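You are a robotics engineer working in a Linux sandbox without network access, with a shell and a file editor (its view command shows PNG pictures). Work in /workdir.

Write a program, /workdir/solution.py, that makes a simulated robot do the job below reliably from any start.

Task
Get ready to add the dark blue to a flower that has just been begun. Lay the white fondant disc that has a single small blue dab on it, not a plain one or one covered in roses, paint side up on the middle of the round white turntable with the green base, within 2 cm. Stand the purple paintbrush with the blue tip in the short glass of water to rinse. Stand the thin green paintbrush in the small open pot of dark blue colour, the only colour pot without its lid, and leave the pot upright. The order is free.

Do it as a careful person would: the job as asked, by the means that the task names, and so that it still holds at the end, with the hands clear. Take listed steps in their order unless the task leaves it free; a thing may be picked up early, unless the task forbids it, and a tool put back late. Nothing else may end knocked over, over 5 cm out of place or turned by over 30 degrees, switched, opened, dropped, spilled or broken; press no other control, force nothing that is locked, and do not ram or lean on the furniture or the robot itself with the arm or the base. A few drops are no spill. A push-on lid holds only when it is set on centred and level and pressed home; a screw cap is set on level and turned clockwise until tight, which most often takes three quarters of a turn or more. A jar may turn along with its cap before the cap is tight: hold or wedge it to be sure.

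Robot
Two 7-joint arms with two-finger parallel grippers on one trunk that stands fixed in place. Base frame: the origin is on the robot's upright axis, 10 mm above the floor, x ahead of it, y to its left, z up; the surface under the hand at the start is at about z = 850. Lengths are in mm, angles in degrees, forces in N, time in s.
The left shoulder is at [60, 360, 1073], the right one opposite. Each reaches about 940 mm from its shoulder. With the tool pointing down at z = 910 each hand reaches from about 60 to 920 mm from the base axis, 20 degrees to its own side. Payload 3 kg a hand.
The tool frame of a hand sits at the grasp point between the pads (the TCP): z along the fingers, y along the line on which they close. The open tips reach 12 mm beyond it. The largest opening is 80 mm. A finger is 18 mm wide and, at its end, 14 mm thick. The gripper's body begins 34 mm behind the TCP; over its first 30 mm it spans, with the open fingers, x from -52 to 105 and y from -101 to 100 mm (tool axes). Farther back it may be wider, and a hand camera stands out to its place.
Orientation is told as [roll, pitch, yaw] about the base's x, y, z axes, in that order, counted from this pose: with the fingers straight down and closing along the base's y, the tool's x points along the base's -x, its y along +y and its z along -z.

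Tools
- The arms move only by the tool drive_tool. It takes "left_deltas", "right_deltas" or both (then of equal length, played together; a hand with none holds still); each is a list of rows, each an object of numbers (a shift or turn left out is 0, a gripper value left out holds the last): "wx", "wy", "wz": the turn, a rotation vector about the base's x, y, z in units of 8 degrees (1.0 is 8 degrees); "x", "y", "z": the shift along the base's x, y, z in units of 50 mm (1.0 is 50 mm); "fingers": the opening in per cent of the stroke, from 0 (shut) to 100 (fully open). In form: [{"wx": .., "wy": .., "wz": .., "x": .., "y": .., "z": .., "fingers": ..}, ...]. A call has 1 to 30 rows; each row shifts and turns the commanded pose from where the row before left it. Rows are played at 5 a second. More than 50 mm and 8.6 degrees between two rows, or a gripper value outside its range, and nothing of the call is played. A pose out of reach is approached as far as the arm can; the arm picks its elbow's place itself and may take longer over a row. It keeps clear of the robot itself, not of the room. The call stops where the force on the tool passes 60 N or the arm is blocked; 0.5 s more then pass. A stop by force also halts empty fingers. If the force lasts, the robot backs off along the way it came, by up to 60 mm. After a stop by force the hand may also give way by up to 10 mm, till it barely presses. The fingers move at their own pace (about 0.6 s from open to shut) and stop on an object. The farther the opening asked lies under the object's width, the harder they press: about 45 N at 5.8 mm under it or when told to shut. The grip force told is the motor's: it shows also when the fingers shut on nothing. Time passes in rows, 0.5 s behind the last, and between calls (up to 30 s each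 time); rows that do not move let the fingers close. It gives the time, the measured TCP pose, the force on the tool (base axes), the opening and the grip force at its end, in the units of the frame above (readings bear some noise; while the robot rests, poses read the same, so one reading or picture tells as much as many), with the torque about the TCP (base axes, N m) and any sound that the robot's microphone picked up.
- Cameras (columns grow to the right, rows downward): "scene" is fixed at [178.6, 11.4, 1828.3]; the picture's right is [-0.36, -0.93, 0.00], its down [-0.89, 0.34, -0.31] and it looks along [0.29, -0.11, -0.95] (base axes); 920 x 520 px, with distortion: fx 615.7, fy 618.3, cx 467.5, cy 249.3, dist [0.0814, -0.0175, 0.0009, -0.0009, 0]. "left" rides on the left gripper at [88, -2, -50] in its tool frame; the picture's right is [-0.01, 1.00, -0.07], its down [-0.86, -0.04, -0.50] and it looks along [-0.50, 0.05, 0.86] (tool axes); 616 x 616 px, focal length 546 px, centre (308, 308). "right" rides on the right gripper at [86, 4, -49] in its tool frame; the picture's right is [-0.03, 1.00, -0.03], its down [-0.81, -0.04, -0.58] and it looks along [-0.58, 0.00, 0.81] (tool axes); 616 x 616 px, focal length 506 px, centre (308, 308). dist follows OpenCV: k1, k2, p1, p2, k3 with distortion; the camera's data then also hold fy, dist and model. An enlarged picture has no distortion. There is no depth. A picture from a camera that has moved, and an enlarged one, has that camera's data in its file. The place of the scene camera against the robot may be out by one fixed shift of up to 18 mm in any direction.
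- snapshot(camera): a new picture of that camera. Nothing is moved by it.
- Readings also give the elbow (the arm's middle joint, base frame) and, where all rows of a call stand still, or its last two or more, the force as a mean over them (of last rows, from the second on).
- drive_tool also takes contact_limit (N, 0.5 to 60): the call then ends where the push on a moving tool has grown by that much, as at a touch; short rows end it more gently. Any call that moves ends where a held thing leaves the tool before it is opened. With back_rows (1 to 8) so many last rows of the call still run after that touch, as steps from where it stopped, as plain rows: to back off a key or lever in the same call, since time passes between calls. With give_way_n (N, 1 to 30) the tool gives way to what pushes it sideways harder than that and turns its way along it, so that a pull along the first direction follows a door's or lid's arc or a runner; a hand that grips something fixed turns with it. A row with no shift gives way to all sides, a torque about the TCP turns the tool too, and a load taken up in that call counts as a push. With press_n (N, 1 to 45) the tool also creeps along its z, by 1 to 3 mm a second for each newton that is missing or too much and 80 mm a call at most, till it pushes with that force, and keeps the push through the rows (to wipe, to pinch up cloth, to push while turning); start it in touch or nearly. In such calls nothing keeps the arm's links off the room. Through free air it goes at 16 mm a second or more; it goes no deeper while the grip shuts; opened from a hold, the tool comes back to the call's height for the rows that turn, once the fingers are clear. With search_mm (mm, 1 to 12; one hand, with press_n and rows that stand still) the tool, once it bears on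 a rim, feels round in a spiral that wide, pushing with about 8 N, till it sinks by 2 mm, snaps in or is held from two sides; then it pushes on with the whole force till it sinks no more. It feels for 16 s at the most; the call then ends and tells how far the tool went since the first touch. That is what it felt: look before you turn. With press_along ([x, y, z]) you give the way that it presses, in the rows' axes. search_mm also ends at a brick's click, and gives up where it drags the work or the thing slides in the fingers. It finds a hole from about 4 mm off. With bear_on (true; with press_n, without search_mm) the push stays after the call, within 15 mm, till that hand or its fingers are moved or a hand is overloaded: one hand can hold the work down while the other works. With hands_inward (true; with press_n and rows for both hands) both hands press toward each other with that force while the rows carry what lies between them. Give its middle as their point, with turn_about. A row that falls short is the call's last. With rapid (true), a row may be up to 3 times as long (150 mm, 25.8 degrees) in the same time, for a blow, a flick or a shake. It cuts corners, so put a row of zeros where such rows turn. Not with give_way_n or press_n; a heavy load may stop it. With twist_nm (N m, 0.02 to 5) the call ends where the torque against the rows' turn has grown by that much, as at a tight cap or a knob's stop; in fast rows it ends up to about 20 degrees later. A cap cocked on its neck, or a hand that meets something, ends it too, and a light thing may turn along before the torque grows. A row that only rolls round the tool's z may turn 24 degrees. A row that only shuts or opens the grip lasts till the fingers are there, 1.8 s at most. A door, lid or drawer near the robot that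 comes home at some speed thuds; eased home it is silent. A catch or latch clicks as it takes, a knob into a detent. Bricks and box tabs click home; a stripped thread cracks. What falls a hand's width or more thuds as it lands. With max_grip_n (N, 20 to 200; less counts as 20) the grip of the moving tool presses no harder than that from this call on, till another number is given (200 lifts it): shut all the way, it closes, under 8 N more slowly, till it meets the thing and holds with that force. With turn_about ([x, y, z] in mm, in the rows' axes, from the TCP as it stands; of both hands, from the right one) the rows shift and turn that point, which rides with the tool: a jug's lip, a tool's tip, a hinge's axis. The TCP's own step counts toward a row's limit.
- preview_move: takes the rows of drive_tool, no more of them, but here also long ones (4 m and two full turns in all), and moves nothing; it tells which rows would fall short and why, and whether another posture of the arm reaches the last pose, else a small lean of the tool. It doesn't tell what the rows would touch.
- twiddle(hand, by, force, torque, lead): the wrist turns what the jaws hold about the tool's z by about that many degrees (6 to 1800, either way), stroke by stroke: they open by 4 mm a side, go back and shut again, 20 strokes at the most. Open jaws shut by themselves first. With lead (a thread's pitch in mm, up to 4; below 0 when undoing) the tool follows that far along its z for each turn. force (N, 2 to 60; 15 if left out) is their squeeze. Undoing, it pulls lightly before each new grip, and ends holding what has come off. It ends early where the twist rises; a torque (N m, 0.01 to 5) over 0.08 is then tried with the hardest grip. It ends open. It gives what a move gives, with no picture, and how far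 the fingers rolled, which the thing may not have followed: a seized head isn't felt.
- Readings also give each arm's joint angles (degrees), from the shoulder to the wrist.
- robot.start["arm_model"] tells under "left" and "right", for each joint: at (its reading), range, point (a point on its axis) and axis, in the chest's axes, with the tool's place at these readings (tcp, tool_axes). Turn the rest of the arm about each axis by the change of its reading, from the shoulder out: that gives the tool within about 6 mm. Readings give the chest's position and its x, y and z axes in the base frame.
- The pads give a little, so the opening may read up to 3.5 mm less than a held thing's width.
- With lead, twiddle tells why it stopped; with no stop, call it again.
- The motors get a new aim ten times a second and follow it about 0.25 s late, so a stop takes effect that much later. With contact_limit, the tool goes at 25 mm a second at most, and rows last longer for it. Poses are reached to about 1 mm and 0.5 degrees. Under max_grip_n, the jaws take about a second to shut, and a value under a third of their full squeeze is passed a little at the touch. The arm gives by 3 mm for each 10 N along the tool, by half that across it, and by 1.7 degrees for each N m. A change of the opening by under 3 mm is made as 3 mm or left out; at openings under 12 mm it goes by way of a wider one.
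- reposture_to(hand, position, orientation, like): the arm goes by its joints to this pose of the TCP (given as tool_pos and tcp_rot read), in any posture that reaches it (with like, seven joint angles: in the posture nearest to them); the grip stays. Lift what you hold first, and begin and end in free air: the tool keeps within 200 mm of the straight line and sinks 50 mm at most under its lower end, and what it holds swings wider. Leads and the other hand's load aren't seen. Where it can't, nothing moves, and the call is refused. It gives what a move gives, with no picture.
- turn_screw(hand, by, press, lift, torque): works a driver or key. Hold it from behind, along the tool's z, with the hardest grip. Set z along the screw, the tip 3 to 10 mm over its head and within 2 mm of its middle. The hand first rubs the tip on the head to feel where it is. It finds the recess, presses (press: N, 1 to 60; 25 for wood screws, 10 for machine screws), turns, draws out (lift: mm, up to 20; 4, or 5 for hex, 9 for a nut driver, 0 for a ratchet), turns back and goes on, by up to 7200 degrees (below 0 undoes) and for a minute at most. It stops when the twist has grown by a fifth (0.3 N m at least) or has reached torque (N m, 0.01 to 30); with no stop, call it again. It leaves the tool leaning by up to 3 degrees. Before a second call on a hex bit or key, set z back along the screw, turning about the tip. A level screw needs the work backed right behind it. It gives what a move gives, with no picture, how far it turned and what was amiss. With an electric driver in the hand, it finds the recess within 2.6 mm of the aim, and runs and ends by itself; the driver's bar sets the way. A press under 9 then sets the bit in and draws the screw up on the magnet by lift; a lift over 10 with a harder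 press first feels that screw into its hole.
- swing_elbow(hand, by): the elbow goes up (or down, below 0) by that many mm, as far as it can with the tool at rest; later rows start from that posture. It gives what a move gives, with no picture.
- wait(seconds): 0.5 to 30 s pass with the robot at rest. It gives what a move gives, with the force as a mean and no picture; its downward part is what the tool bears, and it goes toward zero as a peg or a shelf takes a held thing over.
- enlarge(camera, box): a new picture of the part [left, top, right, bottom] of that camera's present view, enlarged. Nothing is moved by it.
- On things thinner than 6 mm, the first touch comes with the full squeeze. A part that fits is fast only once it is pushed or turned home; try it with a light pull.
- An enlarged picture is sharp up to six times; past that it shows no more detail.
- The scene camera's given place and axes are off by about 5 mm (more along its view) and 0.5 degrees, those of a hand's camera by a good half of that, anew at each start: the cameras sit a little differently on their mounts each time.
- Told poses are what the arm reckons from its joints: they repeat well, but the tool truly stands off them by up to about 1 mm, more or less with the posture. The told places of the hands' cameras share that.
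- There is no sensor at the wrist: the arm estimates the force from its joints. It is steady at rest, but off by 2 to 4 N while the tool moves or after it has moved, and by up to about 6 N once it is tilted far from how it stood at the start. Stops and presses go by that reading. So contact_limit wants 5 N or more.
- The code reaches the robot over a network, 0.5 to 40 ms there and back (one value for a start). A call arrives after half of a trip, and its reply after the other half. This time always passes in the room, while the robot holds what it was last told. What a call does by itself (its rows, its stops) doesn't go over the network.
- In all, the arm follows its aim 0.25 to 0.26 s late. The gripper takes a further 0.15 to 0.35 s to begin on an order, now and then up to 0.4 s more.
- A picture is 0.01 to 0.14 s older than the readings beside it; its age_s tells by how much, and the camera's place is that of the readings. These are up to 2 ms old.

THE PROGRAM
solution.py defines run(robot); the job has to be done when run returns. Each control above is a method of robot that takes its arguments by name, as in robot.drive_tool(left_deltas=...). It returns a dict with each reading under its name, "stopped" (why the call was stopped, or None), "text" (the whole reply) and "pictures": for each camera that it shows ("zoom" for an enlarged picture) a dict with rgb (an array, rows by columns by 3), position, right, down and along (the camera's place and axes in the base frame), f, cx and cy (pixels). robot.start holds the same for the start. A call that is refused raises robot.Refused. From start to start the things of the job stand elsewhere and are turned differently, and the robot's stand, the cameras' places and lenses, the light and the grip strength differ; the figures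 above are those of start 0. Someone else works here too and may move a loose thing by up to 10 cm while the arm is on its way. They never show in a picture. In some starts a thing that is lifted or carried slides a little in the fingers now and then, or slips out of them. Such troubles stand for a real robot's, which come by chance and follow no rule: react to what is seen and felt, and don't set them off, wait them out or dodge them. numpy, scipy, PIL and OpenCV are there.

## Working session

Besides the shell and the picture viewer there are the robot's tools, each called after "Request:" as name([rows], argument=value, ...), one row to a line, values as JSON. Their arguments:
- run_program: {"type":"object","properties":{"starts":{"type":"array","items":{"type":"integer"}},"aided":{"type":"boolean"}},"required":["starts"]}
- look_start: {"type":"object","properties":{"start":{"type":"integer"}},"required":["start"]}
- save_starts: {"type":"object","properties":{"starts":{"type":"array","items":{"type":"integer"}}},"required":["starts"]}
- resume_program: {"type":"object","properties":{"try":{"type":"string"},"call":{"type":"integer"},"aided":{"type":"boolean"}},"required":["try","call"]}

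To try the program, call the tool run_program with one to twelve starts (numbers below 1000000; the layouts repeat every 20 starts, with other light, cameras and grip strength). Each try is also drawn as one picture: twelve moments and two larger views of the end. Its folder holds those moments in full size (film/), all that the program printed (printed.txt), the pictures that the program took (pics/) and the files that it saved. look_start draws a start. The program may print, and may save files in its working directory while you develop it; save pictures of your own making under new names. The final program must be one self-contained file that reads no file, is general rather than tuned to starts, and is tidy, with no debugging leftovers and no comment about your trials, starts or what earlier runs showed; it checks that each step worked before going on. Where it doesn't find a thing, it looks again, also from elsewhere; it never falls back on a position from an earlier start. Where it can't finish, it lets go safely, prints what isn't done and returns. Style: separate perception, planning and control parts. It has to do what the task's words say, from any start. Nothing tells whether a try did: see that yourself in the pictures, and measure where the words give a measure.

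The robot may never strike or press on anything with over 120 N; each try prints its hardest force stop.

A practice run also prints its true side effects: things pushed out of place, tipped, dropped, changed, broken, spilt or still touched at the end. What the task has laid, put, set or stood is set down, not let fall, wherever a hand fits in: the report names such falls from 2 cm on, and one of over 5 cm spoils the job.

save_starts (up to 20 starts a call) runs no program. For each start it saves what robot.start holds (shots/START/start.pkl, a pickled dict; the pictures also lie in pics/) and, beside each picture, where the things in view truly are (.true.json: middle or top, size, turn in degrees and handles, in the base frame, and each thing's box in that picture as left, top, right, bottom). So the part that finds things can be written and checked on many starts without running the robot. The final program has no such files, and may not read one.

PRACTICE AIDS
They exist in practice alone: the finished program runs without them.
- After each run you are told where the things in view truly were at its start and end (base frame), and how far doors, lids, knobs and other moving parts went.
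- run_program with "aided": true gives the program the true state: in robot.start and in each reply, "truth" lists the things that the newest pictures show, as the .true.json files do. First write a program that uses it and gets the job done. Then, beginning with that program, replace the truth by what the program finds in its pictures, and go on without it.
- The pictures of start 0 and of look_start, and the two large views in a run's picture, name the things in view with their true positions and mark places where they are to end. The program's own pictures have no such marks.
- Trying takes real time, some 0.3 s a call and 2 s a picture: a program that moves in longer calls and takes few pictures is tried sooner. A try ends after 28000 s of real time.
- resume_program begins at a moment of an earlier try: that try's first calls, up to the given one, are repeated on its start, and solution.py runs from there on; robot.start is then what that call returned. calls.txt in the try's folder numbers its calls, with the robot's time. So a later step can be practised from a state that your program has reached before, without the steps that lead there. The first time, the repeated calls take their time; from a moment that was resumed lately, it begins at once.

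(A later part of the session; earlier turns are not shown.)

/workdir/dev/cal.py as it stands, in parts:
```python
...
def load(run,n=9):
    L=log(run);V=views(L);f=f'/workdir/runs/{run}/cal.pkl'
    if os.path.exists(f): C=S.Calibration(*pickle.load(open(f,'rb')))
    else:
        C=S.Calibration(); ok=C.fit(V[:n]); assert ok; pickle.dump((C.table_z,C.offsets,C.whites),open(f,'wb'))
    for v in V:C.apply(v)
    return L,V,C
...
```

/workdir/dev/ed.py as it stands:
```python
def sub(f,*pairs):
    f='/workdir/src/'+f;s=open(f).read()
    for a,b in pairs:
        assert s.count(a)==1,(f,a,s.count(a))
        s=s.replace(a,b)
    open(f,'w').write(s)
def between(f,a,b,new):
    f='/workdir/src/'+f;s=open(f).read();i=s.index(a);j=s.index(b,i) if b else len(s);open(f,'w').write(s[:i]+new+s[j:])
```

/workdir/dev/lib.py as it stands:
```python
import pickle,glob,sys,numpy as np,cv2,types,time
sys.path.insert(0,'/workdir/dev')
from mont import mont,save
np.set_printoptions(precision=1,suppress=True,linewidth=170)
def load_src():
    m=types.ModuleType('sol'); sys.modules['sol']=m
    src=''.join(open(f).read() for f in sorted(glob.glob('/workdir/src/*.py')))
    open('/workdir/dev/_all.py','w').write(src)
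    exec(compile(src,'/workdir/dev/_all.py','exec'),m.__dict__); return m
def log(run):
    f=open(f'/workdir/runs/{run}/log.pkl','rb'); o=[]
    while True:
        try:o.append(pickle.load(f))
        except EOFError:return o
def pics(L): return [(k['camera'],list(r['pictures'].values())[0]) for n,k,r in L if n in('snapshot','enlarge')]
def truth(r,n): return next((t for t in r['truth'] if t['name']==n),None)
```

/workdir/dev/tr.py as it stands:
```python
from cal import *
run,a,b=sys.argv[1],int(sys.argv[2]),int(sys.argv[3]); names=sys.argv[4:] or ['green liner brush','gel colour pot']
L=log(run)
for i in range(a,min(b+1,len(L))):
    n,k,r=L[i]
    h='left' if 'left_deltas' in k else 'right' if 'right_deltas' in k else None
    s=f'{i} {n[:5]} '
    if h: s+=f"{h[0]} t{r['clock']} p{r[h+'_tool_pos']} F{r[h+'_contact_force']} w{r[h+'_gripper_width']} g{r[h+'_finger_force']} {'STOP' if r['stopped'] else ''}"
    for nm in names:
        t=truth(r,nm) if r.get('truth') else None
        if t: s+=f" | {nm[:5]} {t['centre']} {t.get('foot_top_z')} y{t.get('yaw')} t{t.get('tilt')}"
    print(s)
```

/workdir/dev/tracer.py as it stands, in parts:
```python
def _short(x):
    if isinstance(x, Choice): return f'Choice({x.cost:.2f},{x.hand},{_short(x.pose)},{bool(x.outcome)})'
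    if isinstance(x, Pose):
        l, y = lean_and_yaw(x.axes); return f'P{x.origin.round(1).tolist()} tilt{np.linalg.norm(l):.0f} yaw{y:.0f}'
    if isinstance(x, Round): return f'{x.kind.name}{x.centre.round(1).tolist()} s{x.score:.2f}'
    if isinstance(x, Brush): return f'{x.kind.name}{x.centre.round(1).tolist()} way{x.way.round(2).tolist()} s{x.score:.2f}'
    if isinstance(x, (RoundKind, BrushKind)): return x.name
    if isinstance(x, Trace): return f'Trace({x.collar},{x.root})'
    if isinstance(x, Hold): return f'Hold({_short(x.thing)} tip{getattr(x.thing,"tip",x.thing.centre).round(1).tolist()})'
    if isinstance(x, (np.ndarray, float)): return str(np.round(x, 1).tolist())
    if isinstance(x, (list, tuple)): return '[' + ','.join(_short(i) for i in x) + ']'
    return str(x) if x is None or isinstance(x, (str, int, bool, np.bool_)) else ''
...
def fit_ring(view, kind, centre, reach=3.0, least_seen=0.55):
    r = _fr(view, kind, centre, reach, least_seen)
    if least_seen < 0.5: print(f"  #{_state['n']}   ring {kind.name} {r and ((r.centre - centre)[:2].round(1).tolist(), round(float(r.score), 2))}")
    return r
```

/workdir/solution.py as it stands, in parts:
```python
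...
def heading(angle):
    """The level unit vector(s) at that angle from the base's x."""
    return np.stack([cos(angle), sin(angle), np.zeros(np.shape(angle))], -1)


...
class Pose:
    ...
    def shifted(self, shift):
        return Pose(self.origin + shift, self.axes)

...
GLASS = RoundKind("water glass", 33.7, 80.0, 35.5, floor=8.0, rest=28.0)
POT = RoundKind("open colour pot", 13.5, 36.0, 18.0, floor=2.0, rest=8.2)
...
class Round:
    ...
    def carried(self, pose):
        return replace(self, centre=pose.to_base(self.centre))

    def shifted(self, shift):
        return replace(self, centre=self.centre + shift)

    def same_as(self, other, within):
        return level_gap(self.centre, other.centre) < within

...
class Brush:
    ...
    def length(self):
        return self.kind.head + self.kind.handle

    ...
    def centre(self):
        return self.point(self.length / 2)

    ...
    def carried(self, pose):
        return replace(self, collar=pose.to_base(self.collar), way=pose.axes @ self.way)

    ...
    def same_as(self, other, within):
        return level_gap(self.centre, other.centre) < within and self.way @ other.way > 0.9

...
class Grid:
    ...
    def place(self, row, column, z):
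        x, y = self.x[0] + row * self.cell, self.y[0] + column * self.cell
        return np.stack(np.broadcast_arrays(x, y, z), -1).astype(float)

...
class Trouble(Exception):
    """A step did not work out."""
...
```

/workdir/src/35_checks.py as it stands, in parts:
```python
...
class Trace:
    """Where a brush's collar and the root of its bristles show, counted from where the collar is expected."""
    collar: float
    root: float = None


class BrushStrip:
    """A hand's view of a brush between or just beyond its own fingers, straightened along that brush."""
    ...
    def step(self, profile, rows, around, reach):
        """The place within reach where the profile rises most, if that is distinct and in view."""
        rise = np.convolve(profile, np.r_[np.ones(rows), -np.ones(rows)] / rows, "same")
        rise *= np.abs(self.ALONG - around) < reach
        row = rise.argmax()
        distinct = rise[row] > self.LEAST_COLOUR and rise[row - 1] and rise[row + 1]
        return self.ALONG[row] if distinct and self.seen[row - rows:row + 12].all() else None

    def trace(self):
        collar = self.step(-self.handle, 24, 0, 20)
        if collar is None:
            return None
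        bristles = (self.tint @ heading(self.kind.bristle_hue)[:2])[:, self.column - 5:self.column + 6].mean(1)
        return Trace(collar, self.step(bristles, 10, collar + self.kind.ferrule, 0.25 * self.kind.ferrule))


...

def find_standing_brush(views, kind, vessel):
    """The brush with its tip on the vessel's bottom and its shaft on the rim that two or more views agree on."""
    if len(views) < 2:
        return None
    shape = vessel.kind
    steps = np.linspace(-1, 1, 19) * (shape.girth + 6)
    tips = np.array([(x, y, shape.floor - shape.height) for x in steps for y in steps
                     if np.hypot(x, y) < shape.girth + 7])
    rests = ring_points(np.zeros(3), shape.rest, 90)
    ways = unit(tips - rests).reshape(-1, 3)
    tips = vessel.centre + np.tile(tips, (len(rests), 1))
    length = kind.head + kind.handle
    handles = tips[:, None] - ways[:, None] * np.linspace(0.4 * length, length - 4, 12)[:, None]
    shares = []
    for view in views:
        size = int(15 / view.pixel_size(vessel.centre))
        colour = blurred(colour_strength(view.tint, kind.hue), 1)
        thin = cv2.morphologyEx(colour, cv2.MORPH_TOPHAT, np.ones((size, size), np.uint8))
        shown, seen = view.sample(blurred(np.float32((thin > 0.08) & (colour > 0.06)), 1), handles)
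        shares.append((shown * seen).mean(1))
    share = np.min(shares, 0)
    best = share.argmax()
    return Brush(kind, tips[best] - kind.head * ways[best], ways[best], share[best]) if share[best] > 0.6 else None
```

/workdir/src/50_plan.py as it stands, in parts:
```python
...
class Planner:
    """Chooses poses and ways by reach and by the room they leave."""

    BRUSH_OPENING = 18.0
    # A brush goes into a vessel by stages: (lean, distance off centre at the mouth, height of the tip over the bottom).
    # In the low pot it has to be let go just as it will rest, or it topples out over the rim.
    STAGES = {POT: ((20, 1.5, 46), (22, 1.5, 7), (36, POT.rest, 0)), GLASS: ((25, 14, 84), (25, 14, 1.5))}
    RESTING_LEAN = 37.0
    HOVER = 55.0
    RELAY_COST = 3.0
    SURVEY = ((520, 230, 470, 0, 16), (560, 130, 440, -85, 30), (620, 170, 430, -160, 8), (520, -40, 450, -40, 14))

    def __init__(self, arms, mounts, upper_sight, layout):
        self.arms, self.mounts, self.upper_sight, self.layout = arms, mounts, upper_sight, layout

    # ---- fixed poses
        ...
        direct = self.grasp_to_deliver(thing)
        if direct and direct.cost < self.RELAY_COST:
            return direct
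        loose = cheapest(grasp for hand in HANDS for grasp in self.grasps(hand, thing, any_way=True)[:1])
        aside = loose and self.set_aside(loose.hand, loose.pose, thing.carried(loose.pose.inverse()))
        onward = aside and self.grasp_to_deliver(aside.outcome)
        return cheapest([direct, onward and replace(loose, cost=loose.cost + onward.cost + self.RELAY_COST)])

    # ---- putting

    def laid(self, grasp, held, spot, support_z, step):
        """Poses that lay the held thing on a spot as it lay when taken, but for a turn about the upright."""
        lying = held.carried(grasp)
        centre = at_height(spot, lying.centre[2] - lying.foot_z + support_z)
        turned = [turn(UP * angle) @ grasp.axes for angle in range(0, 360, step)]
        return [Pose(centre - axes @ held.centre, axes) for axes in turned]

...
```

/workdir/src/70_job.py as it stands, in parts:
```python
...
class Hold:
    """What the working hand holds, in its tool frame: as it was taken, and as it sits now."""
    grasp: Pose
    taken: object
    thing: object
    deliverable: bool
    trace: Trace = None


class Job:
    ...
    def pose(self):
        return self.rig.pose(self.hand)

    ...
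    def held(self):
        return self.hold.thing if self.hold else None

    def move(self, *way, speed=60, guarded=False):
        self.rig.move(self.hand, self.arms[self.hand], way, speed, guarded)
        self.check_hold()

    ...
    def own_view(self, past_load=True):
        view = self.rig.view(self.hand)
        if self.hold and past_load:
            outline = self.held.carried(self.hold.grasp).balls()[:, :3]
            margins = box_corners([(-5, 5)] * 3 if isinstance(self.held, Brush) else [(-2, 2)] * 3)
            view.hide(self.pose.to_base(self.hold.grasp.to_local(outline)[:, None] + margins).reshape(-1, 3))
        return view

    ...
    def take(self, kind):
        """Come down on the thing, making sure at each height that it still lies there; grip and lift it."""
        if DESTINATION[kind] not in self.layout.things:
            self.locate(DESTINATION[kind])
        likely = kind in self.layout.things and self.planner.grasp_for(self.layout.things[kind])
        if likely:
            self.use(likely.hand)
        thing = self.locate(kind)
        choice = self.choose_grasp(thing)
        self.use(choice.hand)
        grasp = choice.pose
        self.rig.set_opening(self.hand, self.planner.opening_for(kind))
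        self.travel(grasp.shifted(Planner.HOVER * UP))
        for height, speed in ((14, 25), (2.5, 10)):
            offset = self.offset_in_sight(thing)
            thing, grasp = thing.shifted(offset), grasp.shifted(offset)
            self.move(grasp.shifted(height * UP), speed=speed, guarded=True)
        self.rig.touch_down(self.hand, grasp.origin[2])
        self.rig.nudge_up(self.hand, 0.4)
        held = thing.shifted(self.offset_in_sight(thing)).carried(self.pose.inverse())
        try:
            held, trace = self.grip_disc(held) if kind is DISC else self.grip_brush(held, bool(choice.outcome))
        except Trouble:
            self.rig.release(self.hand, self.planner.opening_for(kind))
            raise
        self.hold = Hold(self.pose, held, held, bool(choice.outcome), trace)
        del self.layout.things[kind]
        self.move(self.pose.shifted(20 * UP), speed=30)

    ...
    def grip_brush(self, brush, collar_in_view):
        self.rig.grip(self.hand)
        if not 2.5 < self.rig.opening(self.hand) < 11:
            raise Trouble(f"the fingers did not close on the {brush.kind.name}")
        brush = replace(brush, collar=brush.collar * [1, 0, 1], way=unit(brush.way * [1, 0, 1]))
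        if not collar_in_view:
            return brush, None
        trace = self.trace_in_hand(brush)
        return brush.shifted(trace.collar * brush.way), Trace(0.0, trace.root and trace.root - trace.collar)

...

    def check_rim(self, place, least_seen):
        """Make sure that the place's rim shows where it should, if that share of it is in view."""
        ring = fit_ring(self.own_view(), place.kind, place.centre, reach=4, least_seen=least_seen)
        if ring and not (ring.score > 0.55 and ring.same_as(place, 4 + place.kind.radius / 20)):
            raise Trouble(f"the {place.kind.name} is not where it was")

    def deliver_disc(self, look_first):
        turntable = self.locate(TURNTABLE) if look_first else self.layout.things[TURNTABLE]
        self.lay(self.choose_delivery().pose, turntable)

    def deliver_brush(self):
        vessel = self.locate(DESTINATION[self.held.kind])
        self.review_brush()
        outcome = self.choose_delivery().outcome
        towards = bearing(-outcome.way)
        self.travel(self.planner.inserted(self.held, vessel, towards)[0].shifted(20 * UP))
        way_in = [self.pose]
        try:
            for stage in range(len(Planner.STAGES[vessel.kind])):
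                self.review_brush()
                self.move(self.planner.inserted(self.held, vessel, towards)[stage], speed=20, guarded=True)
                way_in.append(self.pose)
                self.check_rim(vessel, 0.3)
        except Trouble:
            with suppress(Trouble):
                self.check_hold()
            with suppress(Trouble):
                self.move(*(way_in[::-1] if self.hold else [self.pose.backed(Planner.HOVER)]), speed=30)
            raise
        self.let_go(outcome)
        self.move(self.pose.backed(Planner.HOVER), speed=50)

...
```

View /workdir/view/a.png

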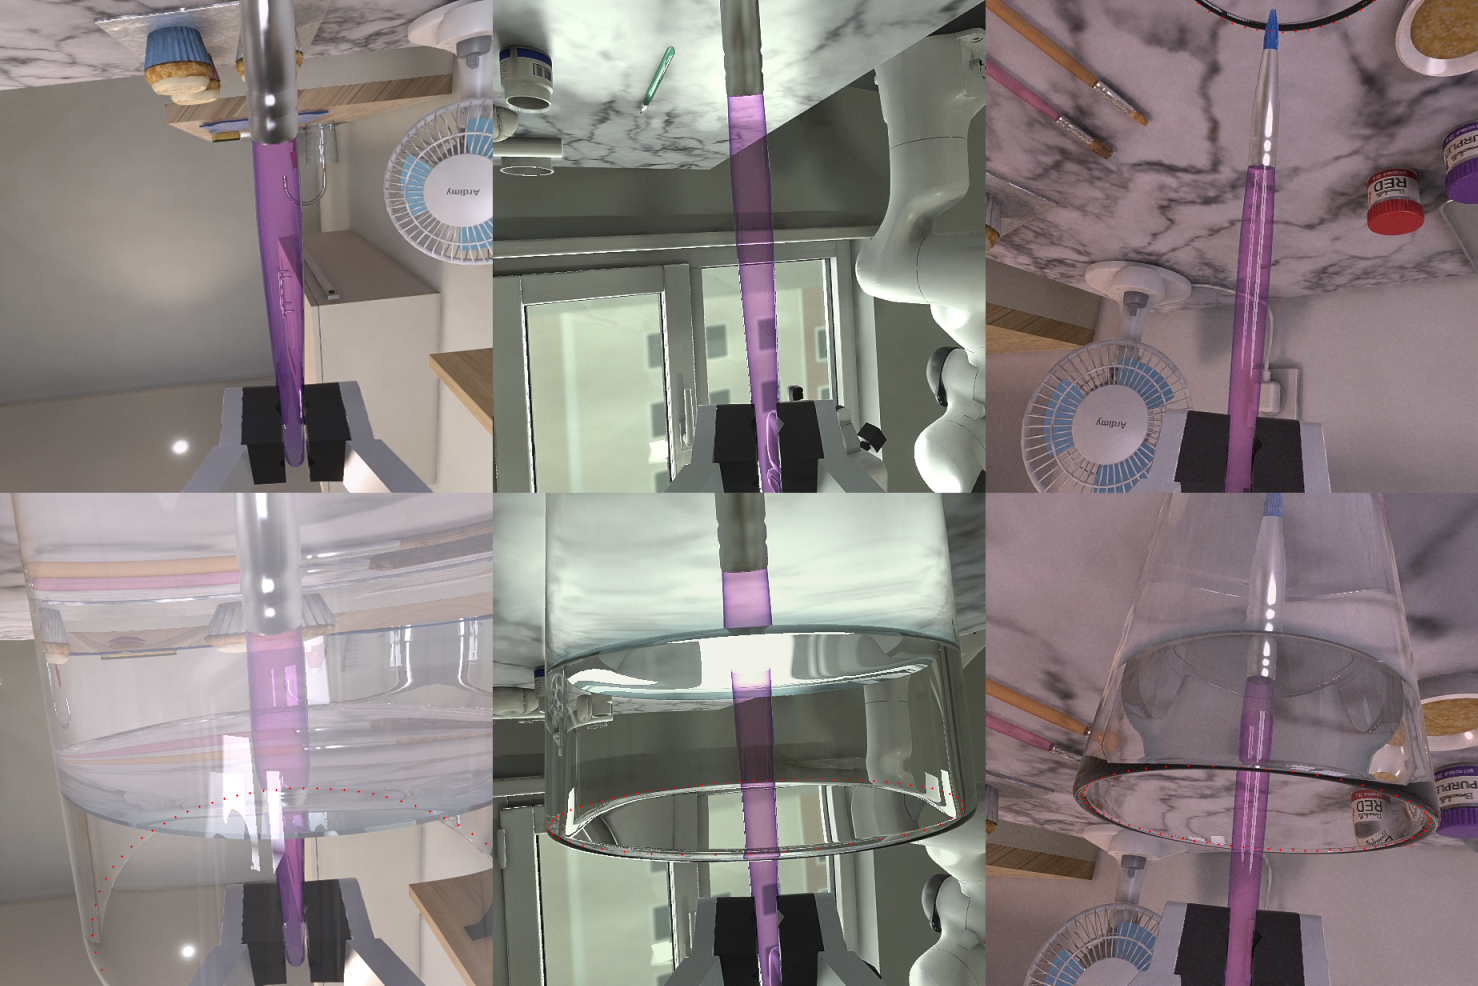

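```bash
cd /workdir/dev && cat > /tmp/e.py <<'E'
import sys; sys.path.insert(0,'/workdir/dev')
from ed import *
sub('35_checks.py',
('''    """Where a brush's collar and the root of its bristles show, counted from where the collar is expected."""
    collar: float
    root: float = None
''','''    """How far beyond its expected place a brush's collar shows, and how long its ferrule, if that is in view."""
    slide: float
    ferrule: float = None
'''))
between('35_checks.py','    def trace(self):','def find_standing_brush','''    def trace(self, reach):
        collar = self.step(-self.handle, 24, 0, reach)
        if collar is None:
            return None
        bristles = (self.tint @ heading(self.kind.bristle_hue)[:2])[:, self.column - 5:self.column + 6].mean(1)
        root = self.step(bristles, 10, collar + self.kind.ferrule, 0.25 * self.kind.ferrule)
        return Trace(collar, None if root is None else root - collar)


''')
sub('50_plan.py',('GLASS: ((25, 14, 84), (25, 14, 1.5))}','\n              GLASS: ((25, 14, 84), (25, 14, 50), (25, 14, 1.5))}'),('(36, POT.rest, 0)), \n','(36, POT.rest, 0)),\n'))
sub('70_job.py',
('''    """What the working hand holds, in its tool frame: as it was taken, and as it sits now."""
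    grasp: Pose
    taken: object
    thing: object
    deliverable: bool
    trace: Trace = None
''','''    """What the working hand holds, in its tool frame, and the pose in which it was taken."""
    grasp: Pose
    thing: object
    deliverable: bool
    ferrule: float = None   # of a brush: how long its ferrule looked at first
'''),
('held, trace = self.grip_disc','held, ferrule = self.grip_disc'),
('Hold(self.pose, held, held, bool(choice.outcome), trace)','Hold(self.pose, held, bool(choice.outcome), ferrule)'))
between('70_job.py','        trace = self.trace_in_hand(brush)','    # ---- putting','''        trace = self.trace_in_hand(brush, 20)
        return brush.shifted(trace.slide * brush.way), trace.ferrule

    def trace_in_hand(self, held, reach):
        trace = BrushStrip(self.own_view(past_load=False), held.carried(self.pose)).trace(reach)
        if not trace:
            raise Trouble(f"the {held.kind.name} can't be made out in the fingers")
        return trace

    def review_brush(self):
        """Follow a slide of the brush through the fingers.  A turn in them shows in the ferrule's length."""
        trace = self.trace_in_hand(self.held, 20)
        if trace.ferrule and self.hold.ferrule and abs(trace.ferrule - self.hold.ferrule) > 1.8:
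            raise Trouble(f"the {self.held.kind.name} has turned in the fingers")
        self.hold.thing = self.held.shifted(trace.slide * self.held.way)

    def review_dipped_brush(self):
        """Inside a vessel the brush shows less well: follow only a small and distinct slide of its collar."""
        with suppress(Trouble):
            self.hold.thing = self.held.shifted(self.trace_in_hand(self.held, 5).slide * self.held.way)

''')
between('70_job.py','    def check_rim(','    def deliver_disc','''    def check_rim(self, place, least_seen):
        """Make sure that the place's rim shows where it should, if that share of it is in view from above."""
        view = self.own_view()
        from_above = view.pose.origin[2] > place.centre[2] + 30
        ring = from_above and fit_ring(view, place.kind, place.centre, reach=4, least_seen=least_seen)
        if ring and not (ring.score > 0.55 and ring.same_as(place, 4 + place.kind.radius / 20)):
            raise Trouble(f"the {place.kind.name} is not where it was")

''')
sub('70_job.py',('''                self.review_brush()
                self.move(self.planner.inserted''','''                review = self.review_dipped_brush if stage > 1 else self.review_brush
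                review()
                self.move(self.planner.inserted'''))
E
python3 /tmp/e.py && sed -i "s/Trace({x.collar},{x.root})/Trace({x.slide},{x.ferrule})/" tracer.py && sh build.sh log && grep -n "STAGES =" -A2 ../solution.py
```

```text
1801 solution.py
964:    STAGES = {POT: ((20, 1.5, 46), (22, 1.5, 7), (36, POT.rest, 0)),
965-              GLASS: ((25, 14, 84), (25, 14, 50), (25, 14, 1.5))}
966-    RESTING_LEAN = 37.0
```

Request:
run_program(starts=[4,5,7,8,9,10,11,12], aided=true)

```text
start 4: the program ran to its end; ended at 224 s after 130 calls; force stops 0; side effects: none; picture: runs/013_start4/film.png
truly, at the start (base frame, mm): part-painted topper middle [498.0, 109.0, 866.0], turned 74.0 degrees; turntable top top [501.0, -292.0, 914.0], turned -85.0 degrees; purple paintbrush middle [675.0, -76.0, 868.0], turned -52.0 degrees; water glass middle [495.0, -101.0, 904.0], turned -20.0 degrees; green liner brush middle [458.0, 232.0, 868.0], turned -85.0 degrees; gel colour pot middle [323.0, 181.0, 882.0], turned 59.0 degrees; turntable plate middle [501.0, -292.0, 909.0], turned to -0.0 degrees (shut 0.0, open 360.0); fondant lump middle [602.0, 359.0, 875.0]; cocktail stick middle [732.0, 317.0, 869.0], turned 6.0 degrees; cocktail stick middle [745.0, 318.0, 869.0], turned 6.0 degrees; icing turntable middle [501.0, -292.0, 883.0], turned -85.0 degrees; paint palette middle [735.0, 146.0, 871.0], turned -71.0 degrees; stick dish middle [752.0, 319.0, 868.0], turned -84.0 degrees; cocktail stick middle [758.0, 320.0, 869.0], turned 5.0 degrees; cocktail stick middle [772.0, 321.0, 869.0], turned 7.0 degrees; orange wash brush middle [675.0, -379.0, 868.0], turned -176.0 degrees
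truly, at the end (base frame, mm): part-painted topper middle [501.0, -291.0, 916.0], turned 73.0 degrees; turntable top top [501.0, -292.0, 914.0], turned -85.0 degrees; purple paintbrush middle [513.0, -107.0, 933.0], turned 158.0 degrees; water glass middle [495.0, -101.0, 904.0], turned -20.0 degrees; green liner brush middle [297.0, 183.0, 928.0], turned 5.0 degrees; gel colour pot middle [325.0, 181.0, 882.0], turned 59.0 degrees; turntable plate middle [501.0, -292.0, 909.0], turned to 0.0 degrees (shut 0.0, open 360.0); icing turntable middle [501.0, -292.0, 883.0], turned -85.0 degrees
truly, parts that move: turntable plate turns from 0 (shut) to 360 (open) degrees: -0 at the start, -0 to -0 on the way, 0 at the end
Done: dabbed disc to turntable
Done: purple brush to water glass
Done: green brush to open colour pot

start 5: the program ran to its end; ended at 227 s after 130 calls; force stops 0; side effects: none; picture: runs/013_start5/film.png
truly, at the start (base frame, mm): part-painted topper middle [590.0, 62.0, 864.0], turned 27.0 degrees; turntable top top [530.0, -270.0, 912.0], turned -91.0 degrees; purple paintbrush middle [723.0, -71.0, 866.0], turned -57.0 degrees; water glass middle [555.0, -141.0, 902.0], turned -53.0 degrees; green liner brush middle [535.0, 256.0, 866.0], turned -91.0 degrees; gel colour pot middle [382.0, 248.0, 880.0], turned 131.0 degrees; turntable plate middle [530.0, -270.0, 907.0], turned to -0.0 degrees (shut 0.0, open 360.0); icing turntable middle [530.0, -270.0, 881.0], turned -91.0 degrees; orange wash brush middle [696.0, -373.0, 866.0], turned 178.0 degrees; gold dust pan middle [786.0, -215.0, 869.0], turned -69.0 degrees; pink dusting brush middle [701.0, -419.0, 866.0], turned 174.0 degrees; fondant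 lump middle [690.0, 369.0, 873.0]
truly, at the end (base frame, mm): part-painted topper middle [533.0, -268.0, 914.0], turned 58.0 degrees; turntable top top [530.0, -270.0, 912.0], turned -91.0 degrees; purple paintbrush middle [559.0, -122.0, 932.0], turned -95.0 degrees; water glass middle [555.0, -141.0, 902.0], turned -53.0 degrees; green liner brush middle [358.0, 250.0, 926.0], turned 5.0 degrees; gel colour pot middle [385.0, 248.0, 880.0], turned 131.0 degrees; turntable plate middle [530.0, -270.0, 907.0], turned to -0.0 degrees (shut 0.0, open 360.0); icing turntable middle [530.0, -270.0, 881.0], turned -91.0 degrees
truly, parts that move: turntable plate turns from 0 (shut) to 360 (open) degrees: -0 at the start, -0.2 to -0 on the way, -0 at the end
Done: dabbed disc to turntable
Done: purple brush to water glass
Done: green brush to open colour pot

start 7: the program ran to its end; ended at 363 s after 220 calls; force stops 0; side effects: none; picture: runs/013_start7/film.png
truly, at the start (base frame, mm): part-painted topper middle [498.0, 47.0, 863.0], turned 6.0 degrees; turntable top top [464.0, -348.0, 911.0], turned -93.0 degrees; purple paintbrush middle [664.0, -155.0, 865.0], turned -59.0 degrees; water glass middle [630.0, -362.0, 901.0], turned -179.0 degrees; green liner brush middle [488.0, 178.0, 865.0], turned -93.0 degrees; gel colour pot middle [482.0, -51.0, 879.0], turned 157.0 degrees; turntable plate middle [464.0, -348.0, 906.0], turned to -0.0 degrees (shut 0.0, open 360.0); icing turntable middle [464.0, -348.0, 880.0], turned -93.0 degrees; orange wash brush middle [626.0, -456.0, 865.0], turned 176.0 degrees; pink dusting brush middle [630.0, -502.0, 865.0], turned 172.0 degrees; gold dust pan middle [728.0, -322.0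, 867.0], turned -77.0 degrees; plain topper middle [707.0, -121.0, 863.0], turned -106.0 degrees; purple lid middle [837.0, -299.0, 895.0], turned -81.0 degrees; red lid middle [856.0, -358.0, 895.0], turned -102.0 degrees; gel colour pot middle [837.0, -299.0, 879.0], turned -81.0 degrees; yellow lid middle [852.0, -242.0, 895.0], turned -86.0 degrees
truly, at the end (base frame, mm): part-painted topper middle [464.0, -344.0, 913.0], turned 6.0 degrees; turntable top top [464.0, -348.0, 911.0], turned -93.0 degrees; purple paintbrush middle [641.0, -377.0, 931.0], turned 116.0 degrees; water glass middle [630.0, -362.0, 901.0], turned -179.0 degrees; green liner brush middle [480.0, -76.0, 925.0], turned 71.0 degrees; gel colour pot middle [483.0, -48.0, 879.0], turned 156.0 degrees; turntable plate middle [464.0, -348.0, 906.0], turned to -0.0 degrees (shut 0.0, open 360.0); icing turntable middle [464.0, -348.0, 880.0], turned -93.0 degrees
truly, parts that move: turntable plate turns from 0 (shut) to 360 (open) degrees: -0 at the start, -0 to -0 on the way, -0 at the end
green brush: the green brush has turned in the fingers
green brush: the green brush has turned in the fingers
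green brush: the green brush has turned in the fingers
green brush: the green brush has turned in the fingers
green brush: the green brush has turned in the fingers
Done: dabbed disc to turntable
Done: purple brush to water glass
Done: green brush to open colour pot

start 8: the program ran to its end; ended at 689 s after 400 calls; force stops 0; side effects: none; picture: runs/013_start8/film.png
truly, at the start (base frame, mm): part-painted topper middle [558.0, -5.0, 854.0], turned -5.0 degrees; turntable top top [493.0, -314.0, 902.0], turned -93.0 degrees; purple paintbrush middle [694.0, -123.0, 856.0], turned -60.0 degrees; water glass middle [429.0, -78.0, 892.0], turned 5.0 degrees; green liner brush middle [521.0, 212.0, 856.0], turned -93.0 degrees; gel colour pot middle [365.0, -166.0, 870.0], turned 76.0 degrees; turntable plate middle [493.0, -314.0, 896.0], turned to -0.0 degrees (shut 0.0, open 360.0); icing turntable middle [493.0, -314.0, 871.0], turned -93.0 degrees; orange wash brush middle [654.0, -424.0, 856.0], turned 176.0 degrees; pink dusting brush middle [657.0, -470.0, 856.0], turned 172.0 degrees; gold dust pan middle [783.0, -309.0, 858.0], turned -51.0 degrees; purple lid middle [865.0, -268.0, 886.0], turned -82.0 degrees; plain topper middle [735.0, -94.0, 854.0], turned -63.0 degrees
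truly, at the end (base frame, mm): part-painted topper middle [558.0, -5.0, 854.0], turned -5.0 degrees; turntable top top [493.0, -314.0, 902.0], turned -93.0 degrees; purple paintbrush middle [694.0, -123.0, 856.0], turned -60.0 degrees; water glass middle [429.0, -78.0, 892.0], turned 5.0 degrees; green liner brush middle [339.0, -168.0, 916.0], turned -12.0 degrees; gel colour pot middle [367.0, -165.0, 870.0], turned 78.0 degrees; turntable plate middle [493.0, -314.0, 896.0], turned to -0.0 degrees (shut 0.0, open 360.0); icing turntable middle [493.0, -314.0, 871.0], turned -93.0 degrees
truly, parts that move: turntable plate turns from 0 (shut) to 360 (open) degrees: -0 at the start, -0 to -0 on the way, -0 at the end
rs met something on the way down
dabbed disc: the fingers met something on the way down
dabbed disc: the fingers met something on the way down
dabbed disc: the fingers met something on the way down
purple brush: the fingers met something on the way down
purple brush: the fingers met something on the way down
purple brush: the fingers met something on the way down
purple brush: the fingers met something on the way down
purple brush: the fingers met something on the way down
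purple brush: the fingers met something on the way down
purple brush: the fingers met something on the way down
Not done: dabbed disc to turntable
Not done: purple brush to water glass
Done: green brush to open colour pot

start 9: the program ran to its end; ended at 261 s after 158 calls; force stops 0; side effects: none; picture: runs/013_start9/film.png
truly, at the start (base frame, mm): part-painted topper middle [625.0, 20.0, 872.0], turned -83.0 degrees; turntable top top [443.0, -280.0, 919.0], turned -92.0 degrees; purple paintbrush middle [641.0, -86.0, 873.0], turned -59.0 degrees; water glass middle [517.0, -44.0, 909.0], turned -23.0 degrees; green liner brush middle [461.0, 245.0, 873.0], turned -92.0 degrees; gel colour pot middle [300.0, -136.0, 887.0], turned 62.0 degrees; turntable plate middle [443.0, -280.0, 914.0], turned to 0.0 degrees (shut 0.0, open 360.0); orange wash brush middle [606.0, -387.0, 873.0], turned 177.0 degrees; gold dust pan middle [732.0, -245.0, 876.0], turned -47.0 degrees; pink dusting brush middle [610.0, -433.0, 873.0], turned 173.0 degrees; purple lid middle [815.0, -228.0, 903.0], turned -81.0 degrees; red lid middle [834.0, -287.0, 903.0], turned -102.0 degrees; gel colour pot middle [815.0, -228.0, 887.0], turned -81.0 degrees; yellow lid middle [830.0, -171.0, 903.0], turned -85.0 degrees; plain topper middle [679.0, -55.0, 872.0], turned -140.0 degrees; gel colour pot middle [834.0, -287.0, 887.0], turned -102.0 degrees
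truly, at the end (base frame, mm): part-painted topper middle [444.0, -282.0, 922.0], turned -79.0 degrees; turntable top top [443.0, -280.0, 919.0], turned -92.0 degrees; purple paintbrush middle [535.0, -51.0, 939.0], turned 165.0 degrees; water glass middle [517.0, -44.0, 909.0], turned -23.0 degrees; green liner brush middle [279.0, -151.0, 934.0], turned 45.0 degrees; gel colour pot middle [301.0, -134.0, 887.0], turned 63.0 degrees; turntable plate middle [443.0, -280.0, 914.0], turned to -0.1 degrees (shut 0.0, open 360.0); icing turntable middle [443.0, -280.0, 888.0], turned -92.0 degrees
truly, parts that move: turntable plate turns from 0 (shut) to 360 (open) degrees: 0 at the start, -0.1 to 0 on the way, -0.1 at the end
dabbed disc: stopped in row 4 (right hand): the held thing left the tool; the commanded pose is now the measured one
Done: dabbed disc to turntable
Done: purple brush to water glass
Done: green brush to open colour pot

start 10: the program ran to its end; ended at 264 s after 153 calls; force stops 0; side effects: none; picture: runs/013_start10/film.png
truly, at the start (base frame, mm): part-painted topper middle [454.0, -67.0, 855.0], turned 155.0 degrees; turntable top top [467.0, -324.0, 903.0], turned -93.0 degrees; purple paintbrush middle [667.0, -133.0, 857.0], turned -60.0 degrees; water glass middle [685.0, -283.0, 893.0], turned 12.0 degrees; green liner brush middle [493.0, 201.0, 857.0], turned -93.0 degrees; gel colour pot middle [367.0, -164.0, 871.0], turned 90.0 degrees; turntable plate middle [467.0, -324.0, 897.0], turned to -0.0 degrees (shut 0.0, open 360.0); paint palette middle [746.0, 70.0, 860.0], turned -112.0 degrees; plain topper middle [703.0, -92.0, 855.0], turned -141.0 degrees; fondant lump middle [652.0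, 308.0, 864.0]; orange wash brush middle [628.0, -434.0, 857.0], turned 176.0 degrees; white lid middle [870.0, -47.0, 887.0], turned -79.0 degrees; pink lid middle [846.0, -104.0, 887.0], turned -96.0 degrees; cocktail stick middle [769.0, 292.0, 858.0], turned -32.0 degrees; cocktail stick middle [781.0, 284.0, 858.0], turned -31.0 degrees
truly, at the end (base frame, mm): part-painted topper middle [466.0, -324.0, 905.0], turned 157.0 degrees; turntable top top [467.0, -324.0, 903.0], turned -93.0 degrees; purple paintbrush middle [700.0, -272.0, 922.0], turned -136.0 degrees; water glass middle [685.0, -283.0, 893.0], turned 12.0 degrees; green liner brush middle [353.0, -185.0, 917.0], turned 63.0 degrees; gel colour pot middle [369.0, -162.0, 871.0], turned 92.0 degrees; turntable plate middle [467.0, -324.0, 897.0], turned to 0.0 degrees (shut 0.0, open 360.0); icing turntable middle [467.0, -324.0, 872.0], turned -93.0 degrees
truly, parts that move: turntable plate turns from 0 (shut) to 360 (open) degrees: -0 at the start, -0 to -0 on the way, 0 at the end
dabbed disc: the dabbed disc has left the fingers
Done: dabbed disc to turntable
Done: purple brush to water glass
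Done: green brush to open colour pot

start 11: the program ran to its end; ended at 235 s after 137 calls; force stops 0; side effects: none; picture: runs/013_start11/film.png
truly, at the start (base frame, mm): part-painted topper middle [632.0, -49.0, 853.0], turned -100.0 degrees; turntable top top [453.0, -350.0, 901.0], turned -93.0 degrees; purple paintbrush middle [654.0, -158.0, 855.0], turned -60.0 degrees; water glass middle [491.0, 36.0, 891.0], turned 151.0 degrees; green liner brush middle [481.0, 176.0, 855.0], turned -93.0 degrees; gel colour pot middle [570.0, -152.0, 869.0], turned 122.0 degrees; turntable plate middle [453.0, -350.0, 896.0], turned to 0.0 degrees (shut 0.0, open 360.0); orange wash brush middle [614.0, -459.0, 855.0], turned 176.0 degrees; pink dusting brush middle [618.0, -505.0, 855.0], turned 172.0 degrees; gold dust pan middle [763.0, -369.0, 858.0], turned -122.0 degrees; purple lid middle [826.0, -304.0, 885.0], turned -82.0 degrees; red lid middle [845.0, -363.0, 885.0], turned -103.0 degrees; gel colour pot middle [826.0, -304.0, 869.0], turned -82.0 degrees; cupcake middle [561.0, -691.0, 882.0]; gel colour pot middle [845.0, -363.0, 869.0], turned -103.0 degrees; yellow lid middle [842.0, -247.0, 885.0], turned -86.0 degrees
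truly, at the end (base frame, mm): part-painted topper middle [453.0, -349.0, 903.0], turned -100.0 degrees; turntable top top [454.0, -350.0, 901.0], turned -93.0 degrees; purple paintbrush middle [509.0, 29.0, 921.0], turned 164.0 degrees; water glass middle [491.0, 36.0, 891.0], turned 151.0 degrees; green liner brush middle [553.0, -170.0, 915.0], turned 31.0 degrees; gel colour pot middle [573.0, -150.0, 869.0], turned 120.0 degrees; turntable plate middle [454.0, -350.0, 896.0], turned to -0.1 degrees (shut 0.0, open 360.0); icing turntable middle [454.0, -350.0, 870.0], turned -93.0 degrees
truly, parts that move: turntable plate turns from 0 (shut) to 360 (open) degrees: 0 at the start, -0.1 to 0 on the way, -0.1 at the end
Done: dabbed disc to turntable
Done: purple brush to water glass
Done: green brush to open colour pot

start 12: the program ran to its end; ended at 221 s after 128 calls; force stops 0; side effects: none; picture: runs/013_start12/film.png
truly, at the start (base frame, mm): part-painted topper middle [451.0, -14.0, 867.0], turned -115.0 degrees; turntable top top [483.0, -263.0, 915.0], turned -85.0 degrees; purple paintbrush middle [655.0, -46.0, 869.0], turned -52.0 degrees; water glass middle [424.0, -141.0, 905.0], turned -101.0 degrees; green liner brush middle [436.0, 261.0, 869.0], turned -85.0 degrees; gel colour pot middle [439.0, 88.0, 883.0], turned 152.0 degrees; turntable plate middle [483.0, -263.0, 910.0], turned to -0.0 degrees (shut 0.0, open 360.0); paint palette middle [705.0, 162.0, 872.0], turned -105.0 degrees; fondant lump middle [579.0, 388.0, 876.0]; orange wash brush middle [658.0, -349.0, 869.0], turned -176.0 degrees; plain topper middle [692.0, -7.0, 867.0], turned -29.0 degrees; cocktail stick middle [721.0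, 316.0, 870.0], turned 4.0 degrees; cocktail stick middle [734.0, 317.0, 870.0], turned 4.0 degrees; stick dish middle [741.0, 317.0, 870.0], turned -86.0 degrees; cocktail stick middle [747.0, 318.0, 870.0], turned 3.0 degrees; pink dusting brush middle [668.0, -394.0, 869.0], turned -180.0 degrees
truly, at the end (base frame, mm): part-painted topper middle [483.0, -264.0, 917.0], turned -175.0 degrees; turntable top top [483.0, -264.0, 915.0], turned -85.0 degrees; purple paintbrush middle [441.0, -149.0, 934.0], turned 165.0 degrees; water glass middle [424.0, -141.0, 905.0], turned -101.0 degrees; green liner brush middle [420.0, 71.0, 926.0], turned 37.0 degrees; gel colour pot middle [441.0, 90.0, 883.0], turned 150.0 degrees; turntable plate middle [483.0, -264.0, 910.0], turned to 0.4 degrees (shut 0.0, open 360.0); icing turntable middle [483.0, -264.0, 884.0], turned -85.0 degrees
truly, parts that move: turntable plate turns from 0 (shut) to 360 (open) degrees: -0 at the start, -0 to 0.4 on the way, 0.4 at the end
Done: dabbed disc to turntable
Done: purple brush to water glass
Done: green brush to open colour pot
```

```bash
cd /workdir/dev; python3 sm.py 013 | uniq | cut -c1-260; cat > trc.sh <<'E'
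cd /workdir/runs; for d in $1*; do echo $d; grep "trace_in_hand\|ring water\|ring open\|RAISED the water" $d/out.txt | sed -e 's/^ *//' -e 's/trace_in_hand(\(.\)[^)]*) -> Trace/\1/' -e 's/ [0-9]*\.[0-9] / /' -e 's/ *ring water glass/ G/' -e 's/ *ring open colour pot/ P/' | cut -c1-70 | tr '\n' ';'; echo; done
E
sh trc.sh 013
```

```text
013_start4 rel L37 tip15.9 z3.1 pt3 | disc 1 green 34 purple 39 pot 2mm 0deg grip 6.7 F 4
013_start5 rel L37 tip16.9 z3.1 pt3 | disc 4 green 35 purple 39 pot 3mm 0deg grip 4.6 F 5
013_start7 rel L37 tip16.3 z4.1 pt2 | disc 4 green 35 purple 38 pot 3mm -1deg grip 5.0 F 5
      green brush: the green brush has turned in the fingers
013_start8 rel L37 tip16.0 z4.1 pt2 | disc 316 green 35 purple 90 pot 2mm 2deg grip 0.6 F 5
      dabbed disc: the fingers met something on the way down
      purple brush: the fingers met something on the way down
      dabbed disc: the fingers met something on the way down
      purple brush: the fingers met something on the way down
      Not done: dabbed disc to turntable
      Not done: purple brush to water glass
013_start9 [#42 and): the held thing left the tool; the comma] rel L37 tip16.1 z3.1 pt4 | disc 2 green 34 purple 39 pot 2mm 1deg grip 23.6 F 4
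      dabbed disc: stopped in row 4 (right hand): the held thing left the tool; the commanded pose is now the measured one
013_start10 rel L37 tip16.5 z3.1 pt2 | disc 1 green 35 purple 39 pot 3mm 2deg grip 29.5 F 4
      dabbed disc: the dabbed disc has left the fingers
013_start11 rel L37 tip16.2 z3.1 pt3 | disc 1 green 35 purple 38 pot 4mm -2deg grip 6.0 F 3
013_start12 rel L36 tip16.4 z1.3 pt2 | disc 0 green 39 purple 39 pot 3mm -2deg grip 5.0 F 4
013_start10
#84 p(-1.5,None);#88 p(1.5,None);#90 p(-0.5,None);#92 G None;#93 p(-0.25,None);#95 G ([1.3, 1.7], 1.0);#96 p(0.5,None);#119 g(0.25,27.25);#123 g(1.5,27.25);#125 g(-0.25,27.25);#127 P None;#128 g(-0.5,27.0);#130 P ([0.2, -0.5], 1.0);#131 g(0.5,32.75);#133 P ([0.9, -0.0], 0.99);
013_start11
#70 p(1.5,27.25);#74 p(-0.5,27.5);#76 p(0.5,27.5);#78 G None;#79 p(0.0,27.5);#81 G ([0.7, -0.1], 1.0);#82 p(0.0,27.5);#84 G ([0.6, -0.0], 1.0);#105 g(-1.0,27.75);#109 g(0.25,27.75);#111 g(-0.5,27.75);#113 P ([0.6, 0.2], 1.0);#114 g(0.25,27.75);#117 g(0.0,None);
013_start12
#62 g(0.75,27.5);#66 g(0.25,27.25);#68 g(-0.25,27.25);#70 P ([-1.3, -0.7], 0.85);#71 g(0.0,27.5);#73 P ([-1.5, -0.0], 1.0);#74 g(0.25,None);#76 P ([-0.4, 0.5], 1.0);#97 p(2.25,27.75);#101 p(-0.25,28.0);#103 p(-0.25,27.75);#105 G None;#106 p(0.25,27.75);#108 G ([1.0, 0.4], 1.0);#109 p(-0.5,27.5);#111 G ([1.7, 0.6], 1.0);
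013_start4
#63 p(1.5,None);#67 p(0.5,None);#69 p(0.0,None);#71 G None;#72 p(0.0,None);#74 G ([0.5, 0.3], 1.0);#75 p(0.0,None);#77 G ([-0.0, 0.5], 1.0);#98 g(0.25,27.25);#102 g(1.5,27.25);#105 g(0.5,27.25);#107 P None;#108 g(0.25,27.25);#110 P ([1.2, -1.5], 0.97);#111 g(0.0,None);#113 P ([0.1, -1.5], 0.93);
013_start5
#63 p(1.5,27.5);#67 p(0.0,27.5);#69 p(-0.25,27.5);#71 G None;#72 p(0.0,27.5);#74 G ([0.9, 1.2], 1.0);#75 p(0.0,27.75);#98 g(0.5,27.5);#102 g(-0.25,27.25);#105 g(-0.25,27.25);#107 P ([-0.1, 1.0], 1.0);#108 g(0.25,27.25);#110 P ([-0.9, 1.0], 1.0);#111 g(0.0,None);#113 P ([-0.1, 0.5], 0.91);
013_start7
#60 p(0.75,None);#64 p(0.0,None);#66 p(-0.25,None);#68 G None;#69 p(0.0,None);#71 G ([0.8, -1.5], 1.0);#72 p(0.5,None);#95 g(0.0,27.5);#99 g(0.5,27.5);#101 g(-2.75,29.75);#105 g(0.0,27.25);#107 g(-2.5,29.5);#129 g(0.5,27.5);#133 g(0.0,27.25);#135 g(-3.25,30.25);#139 g(0.25,27.25);#141 g(-3.0,30.0);#163 g(1.25,27.25);#167 g(0.0,27.25);#169 g(-4.75,31.75);#199 g(-0.25,27.75);#203 g(0.5,27.5);#205 g(-2.25,29.25);#207 P ([0.4, 0.0], 1.0);#208 g(2.25,27.25);#210 P ([0.1, 0.2], 1.0);#211 g(0.0,None);#213 P ([0.6, 1.7], 1.0);
013_start8
#205 g(2.5,27.5);#209 g(1.25,27.0);#211 g(-0.75,27.25);#213 P None;#214 g(1.0,27.0);#216 P ([3.7, 0.3], 0.95);#217 g(-0.25,None);#219 P ([3.7, 0.2], 0.94);
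013_start9
#92 p(1.75,None);#96 p(0.75,None);#98 p(-0.25,None);#100 G None;#101 p(0.5,None);#103 G ([-0.2, -0.0], 1.0);#104 p(0.0,None);#106 G ([-0.6, 0.3], 1.0);#127 g(-1.0,27.5);#131 g(-0.5,27.5);#133 g(0.25,27.25);#135 P ([0.1, 0.0], 1.0);#136 g(0.25,27.0);#138 P ([-0.9, -0.5], 1.0);#139 g(0.0,33.5);#141 P ([-2.2, -1.2], 0.9);
```

```bash
cd /workdir/dev && sed -n 1,22p ../runs/013_start8/out.txt | cut -c1-170; python3 tr.py 013_start8 24 36 'part-painted topper'; python3 - <<'E'
from cal import *
for s in (4,5,7,8,9,10,11,12):
    L,V,C=load(f'013_start{s}'); print(s,round(C.table_z,1),truth(L[0][2],'water glass')['foot_top_z'],{k:v.round(1).tolist() for k,v in C.offsets.items() if k!='scene'})
E
```

```text
  #21 39.2 survey() -> None
  #23 57.0 locate(dabbed disc) -> dabbed disc[558.2, -3.9, 854.5] s1.41
  #23 57.0 choose_grasp(dabbed disc[55) -> Choice(0.03,right,P[558.2, -3.9, 862.5] tilt0 yaw84,True)
  #26   ring dabbed disc ([0.2, 0.4], 0.9)
  #26 62.9 offset_in_sight(dabbed disc[55) -> [0.2, 0.4, 0.0]
  #28   ring dabbed disc ([-0.4, 0.3], 0.79)
  #28 65.7 offset_in_sight(dabbed disc[55) -> [-0.4, 0.3, 0.0]
dabbed disc: the fingers met something on the way down
  #35 78.9 locate(dabbed disc) -> dabbed disc[557.1, -4.4, 854.5] s1.44
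  #35 78.9 choose_grasp(dabbed disc[55) -> Choice(0.03,right,P[557.1, -4.4, 862.5] tilt0 yaw84,True)
  #38   ring dabbed disc ([1.0, 0.6], 0.9)
  #38 82.9 offset_in_sight(dabbed disc[55) -> [1.0, 0.6, 0.0]
  #40   ring dabbed disc ([-0.1, 1.0], 0.79)
  #40 85.7 offset_in_sight(dabbed disc[55) -> [-0.1, 1.0, 0.0]
dabbed disc: the fingers met something on the way down
  #47 98.8 locate(dabbed disc) -> dabbed disc[557.4, -4.4, 854.5] s1.39
  #47 98.8 choose_grasp(dabbed disc[55) -> Choice(0.03,right,P[557.4, -4.4, 862.5] tilt0 yaw84,True)
  #50   ring dabbed disc ([0.9, 0.6], 0.93)
  #50 102.8 offset_in_sight(dabbed disc[55) -> [0.9, 0.6, 0.0]
  #52   ring dabbed disc ([-0.5, 0.8], 0.73)
  #52 105.6 offset_in_sight(dabbed disc[55) -> [-0.5, 0.8, 0.0]
dabbed disc: the fingers met something on the way down
24 drive r t58.4 p[559.0, -1.0, 1033.5] F[1.3, -0.2, -1.9] w80.0 g0.0  | part- [558.0, -5.0, 854.0] [852.0, 856.0] y-5.0 t0
25 drive r t62.9 p[557.0, -4.1, 917.4] F[-0.5, 1.6, 0.5] w80.0 g0.1  | part- [558.0, -5.0, 854.0] [852.0, 856.0] y-5.0 t0
26 snaps  | part- [558.0, -5.0, 854.0] [852.0, 856.0] y-5.0 t0
27 drive r t65.7 p[558.9, -3.1, 877.0] F[0.0, -1.0, 0.6] w80.0 g0.0  | part- [558.0, -5.0, 854.0] [852.0, 856.0] y-5.0 t0
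28 snaps  | part- [558.0, -5.0, 854.0] [852.0, 856.0] y-5.0 t0
29 drive r t68.1 p[559.1, -2.5, 865.3] F[0.8, 0.1, 1.4] w79.8 g0.1  | part- [558.0, -5.0, 854.0] [852.0, 856.0] y-5.0 t0
30 drive r t69.8 p[558.8, -2.9, 865.3] F[0.3, 0.1, 0.7] w80.0 g0.0 STOP | part- [558.0, -5.0, 854.0] [852.0, 856.0] y-5.0 t0
31 drive r t71.5 p[558.8, -2.9, 865.3] F[0.1, -0.2, 0.3] w80.0 g0.1 STOP | part- [558.0, -5.0, 854.0] [852.0, 856.0] y-5.0 t0
32 drive r t73.1 p[558.9, -2.9, 865.3] F[0.0, -0.2, 0.9] w80.0 g0.2 STOP | part- [558.0, -5.0, 854.0] [852.0, 856.0] y-5.0 t0
33 drive r t75.9 p[557.8, -2.9, 965.2] F[0.7, 1.2, -1.5] w80.0 g0.0  | part- [558.0, -5.0, 854.0] [852.0, 856.0] y-5.0 t0
34 drive r t78.9 p[557.1, -2.4, 1034.1] F[2.0, -1.6, -0.9] w80.0 g0.1  | part- [558.0, -5.0, 854.0] [852.0, 856.0] y-5.0 t0
35 snaps  | part- [558.0, -5.0, 854.0] [852.0, 856.0] y-5.0 t0
36 drive r t80.3 p[557.1, -2.3, 1034.1] F[2.0, -1.5, -0.6] w80.0 g0.1  | part- [558.0, -5.0, 854.0] [852.0, 856.0] y-5.0 t0
4 863.9 [864.0, 944.0] {'left': [1.0, 2.8, 2.4, -0.1, -0.0, -0.0], 'right': [-2.2, 1.6, 1.1, 0.1, -0.1, 0.1]}
5 861.9 [862.0, 942.0] {'left': [1.2, 0.2, -4.0, 0.1, 0.0, -0.2], 'right': [1.5, 0.8, 1.3, 0.0, -0.0, -0.1]}
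7 860.9 [861.0, 941.0] {'left': [2.3, 0.5, -2.6, -0.2, -0.2, 0.0], 'right': [-0.5, 0.6, 5.4, -0.1, 0.2, -0.2]}
8 850.5 [852.0, 932.0] {'left': [0.0, -3.5, 3.8, -0.7, 0.4, 0.3], 'right': [-5.3, -3.7, 1.7, -0.1, 0.1, -0.4]}
9 869.6 [869.0, 949.0] {'left': [4.0, 4.3, -1.5, 0.2, 0.2, 0.2], 'right': [-1.9, 2.2, 0.5, 0.0, -0.3, 0.0]}
10 852.2 [853.0, 933.0] {'left': [3.5, 0.1, -0.9, -0.2, -0.3, 0.2], 'right': [-0.9, 3.6, 1.0, -0.1, 0.1, 0.6]}
11 850.4 [851.0, 931.0] {'left': [3.5, 0.2, -1.0, 0.2, -0.1, 0.3], 'right': [1.2, 0.5, 0.0, -0.1, -0.0, 0.1]}
12 863.7 [865.0, 945.0] {'left': [2.7, 1.6, 1.7, -0.2, 0.3, 0.1], 'right': [1.0, 2.5, 5.0, 0.4, -0.2, -0.0]}
```

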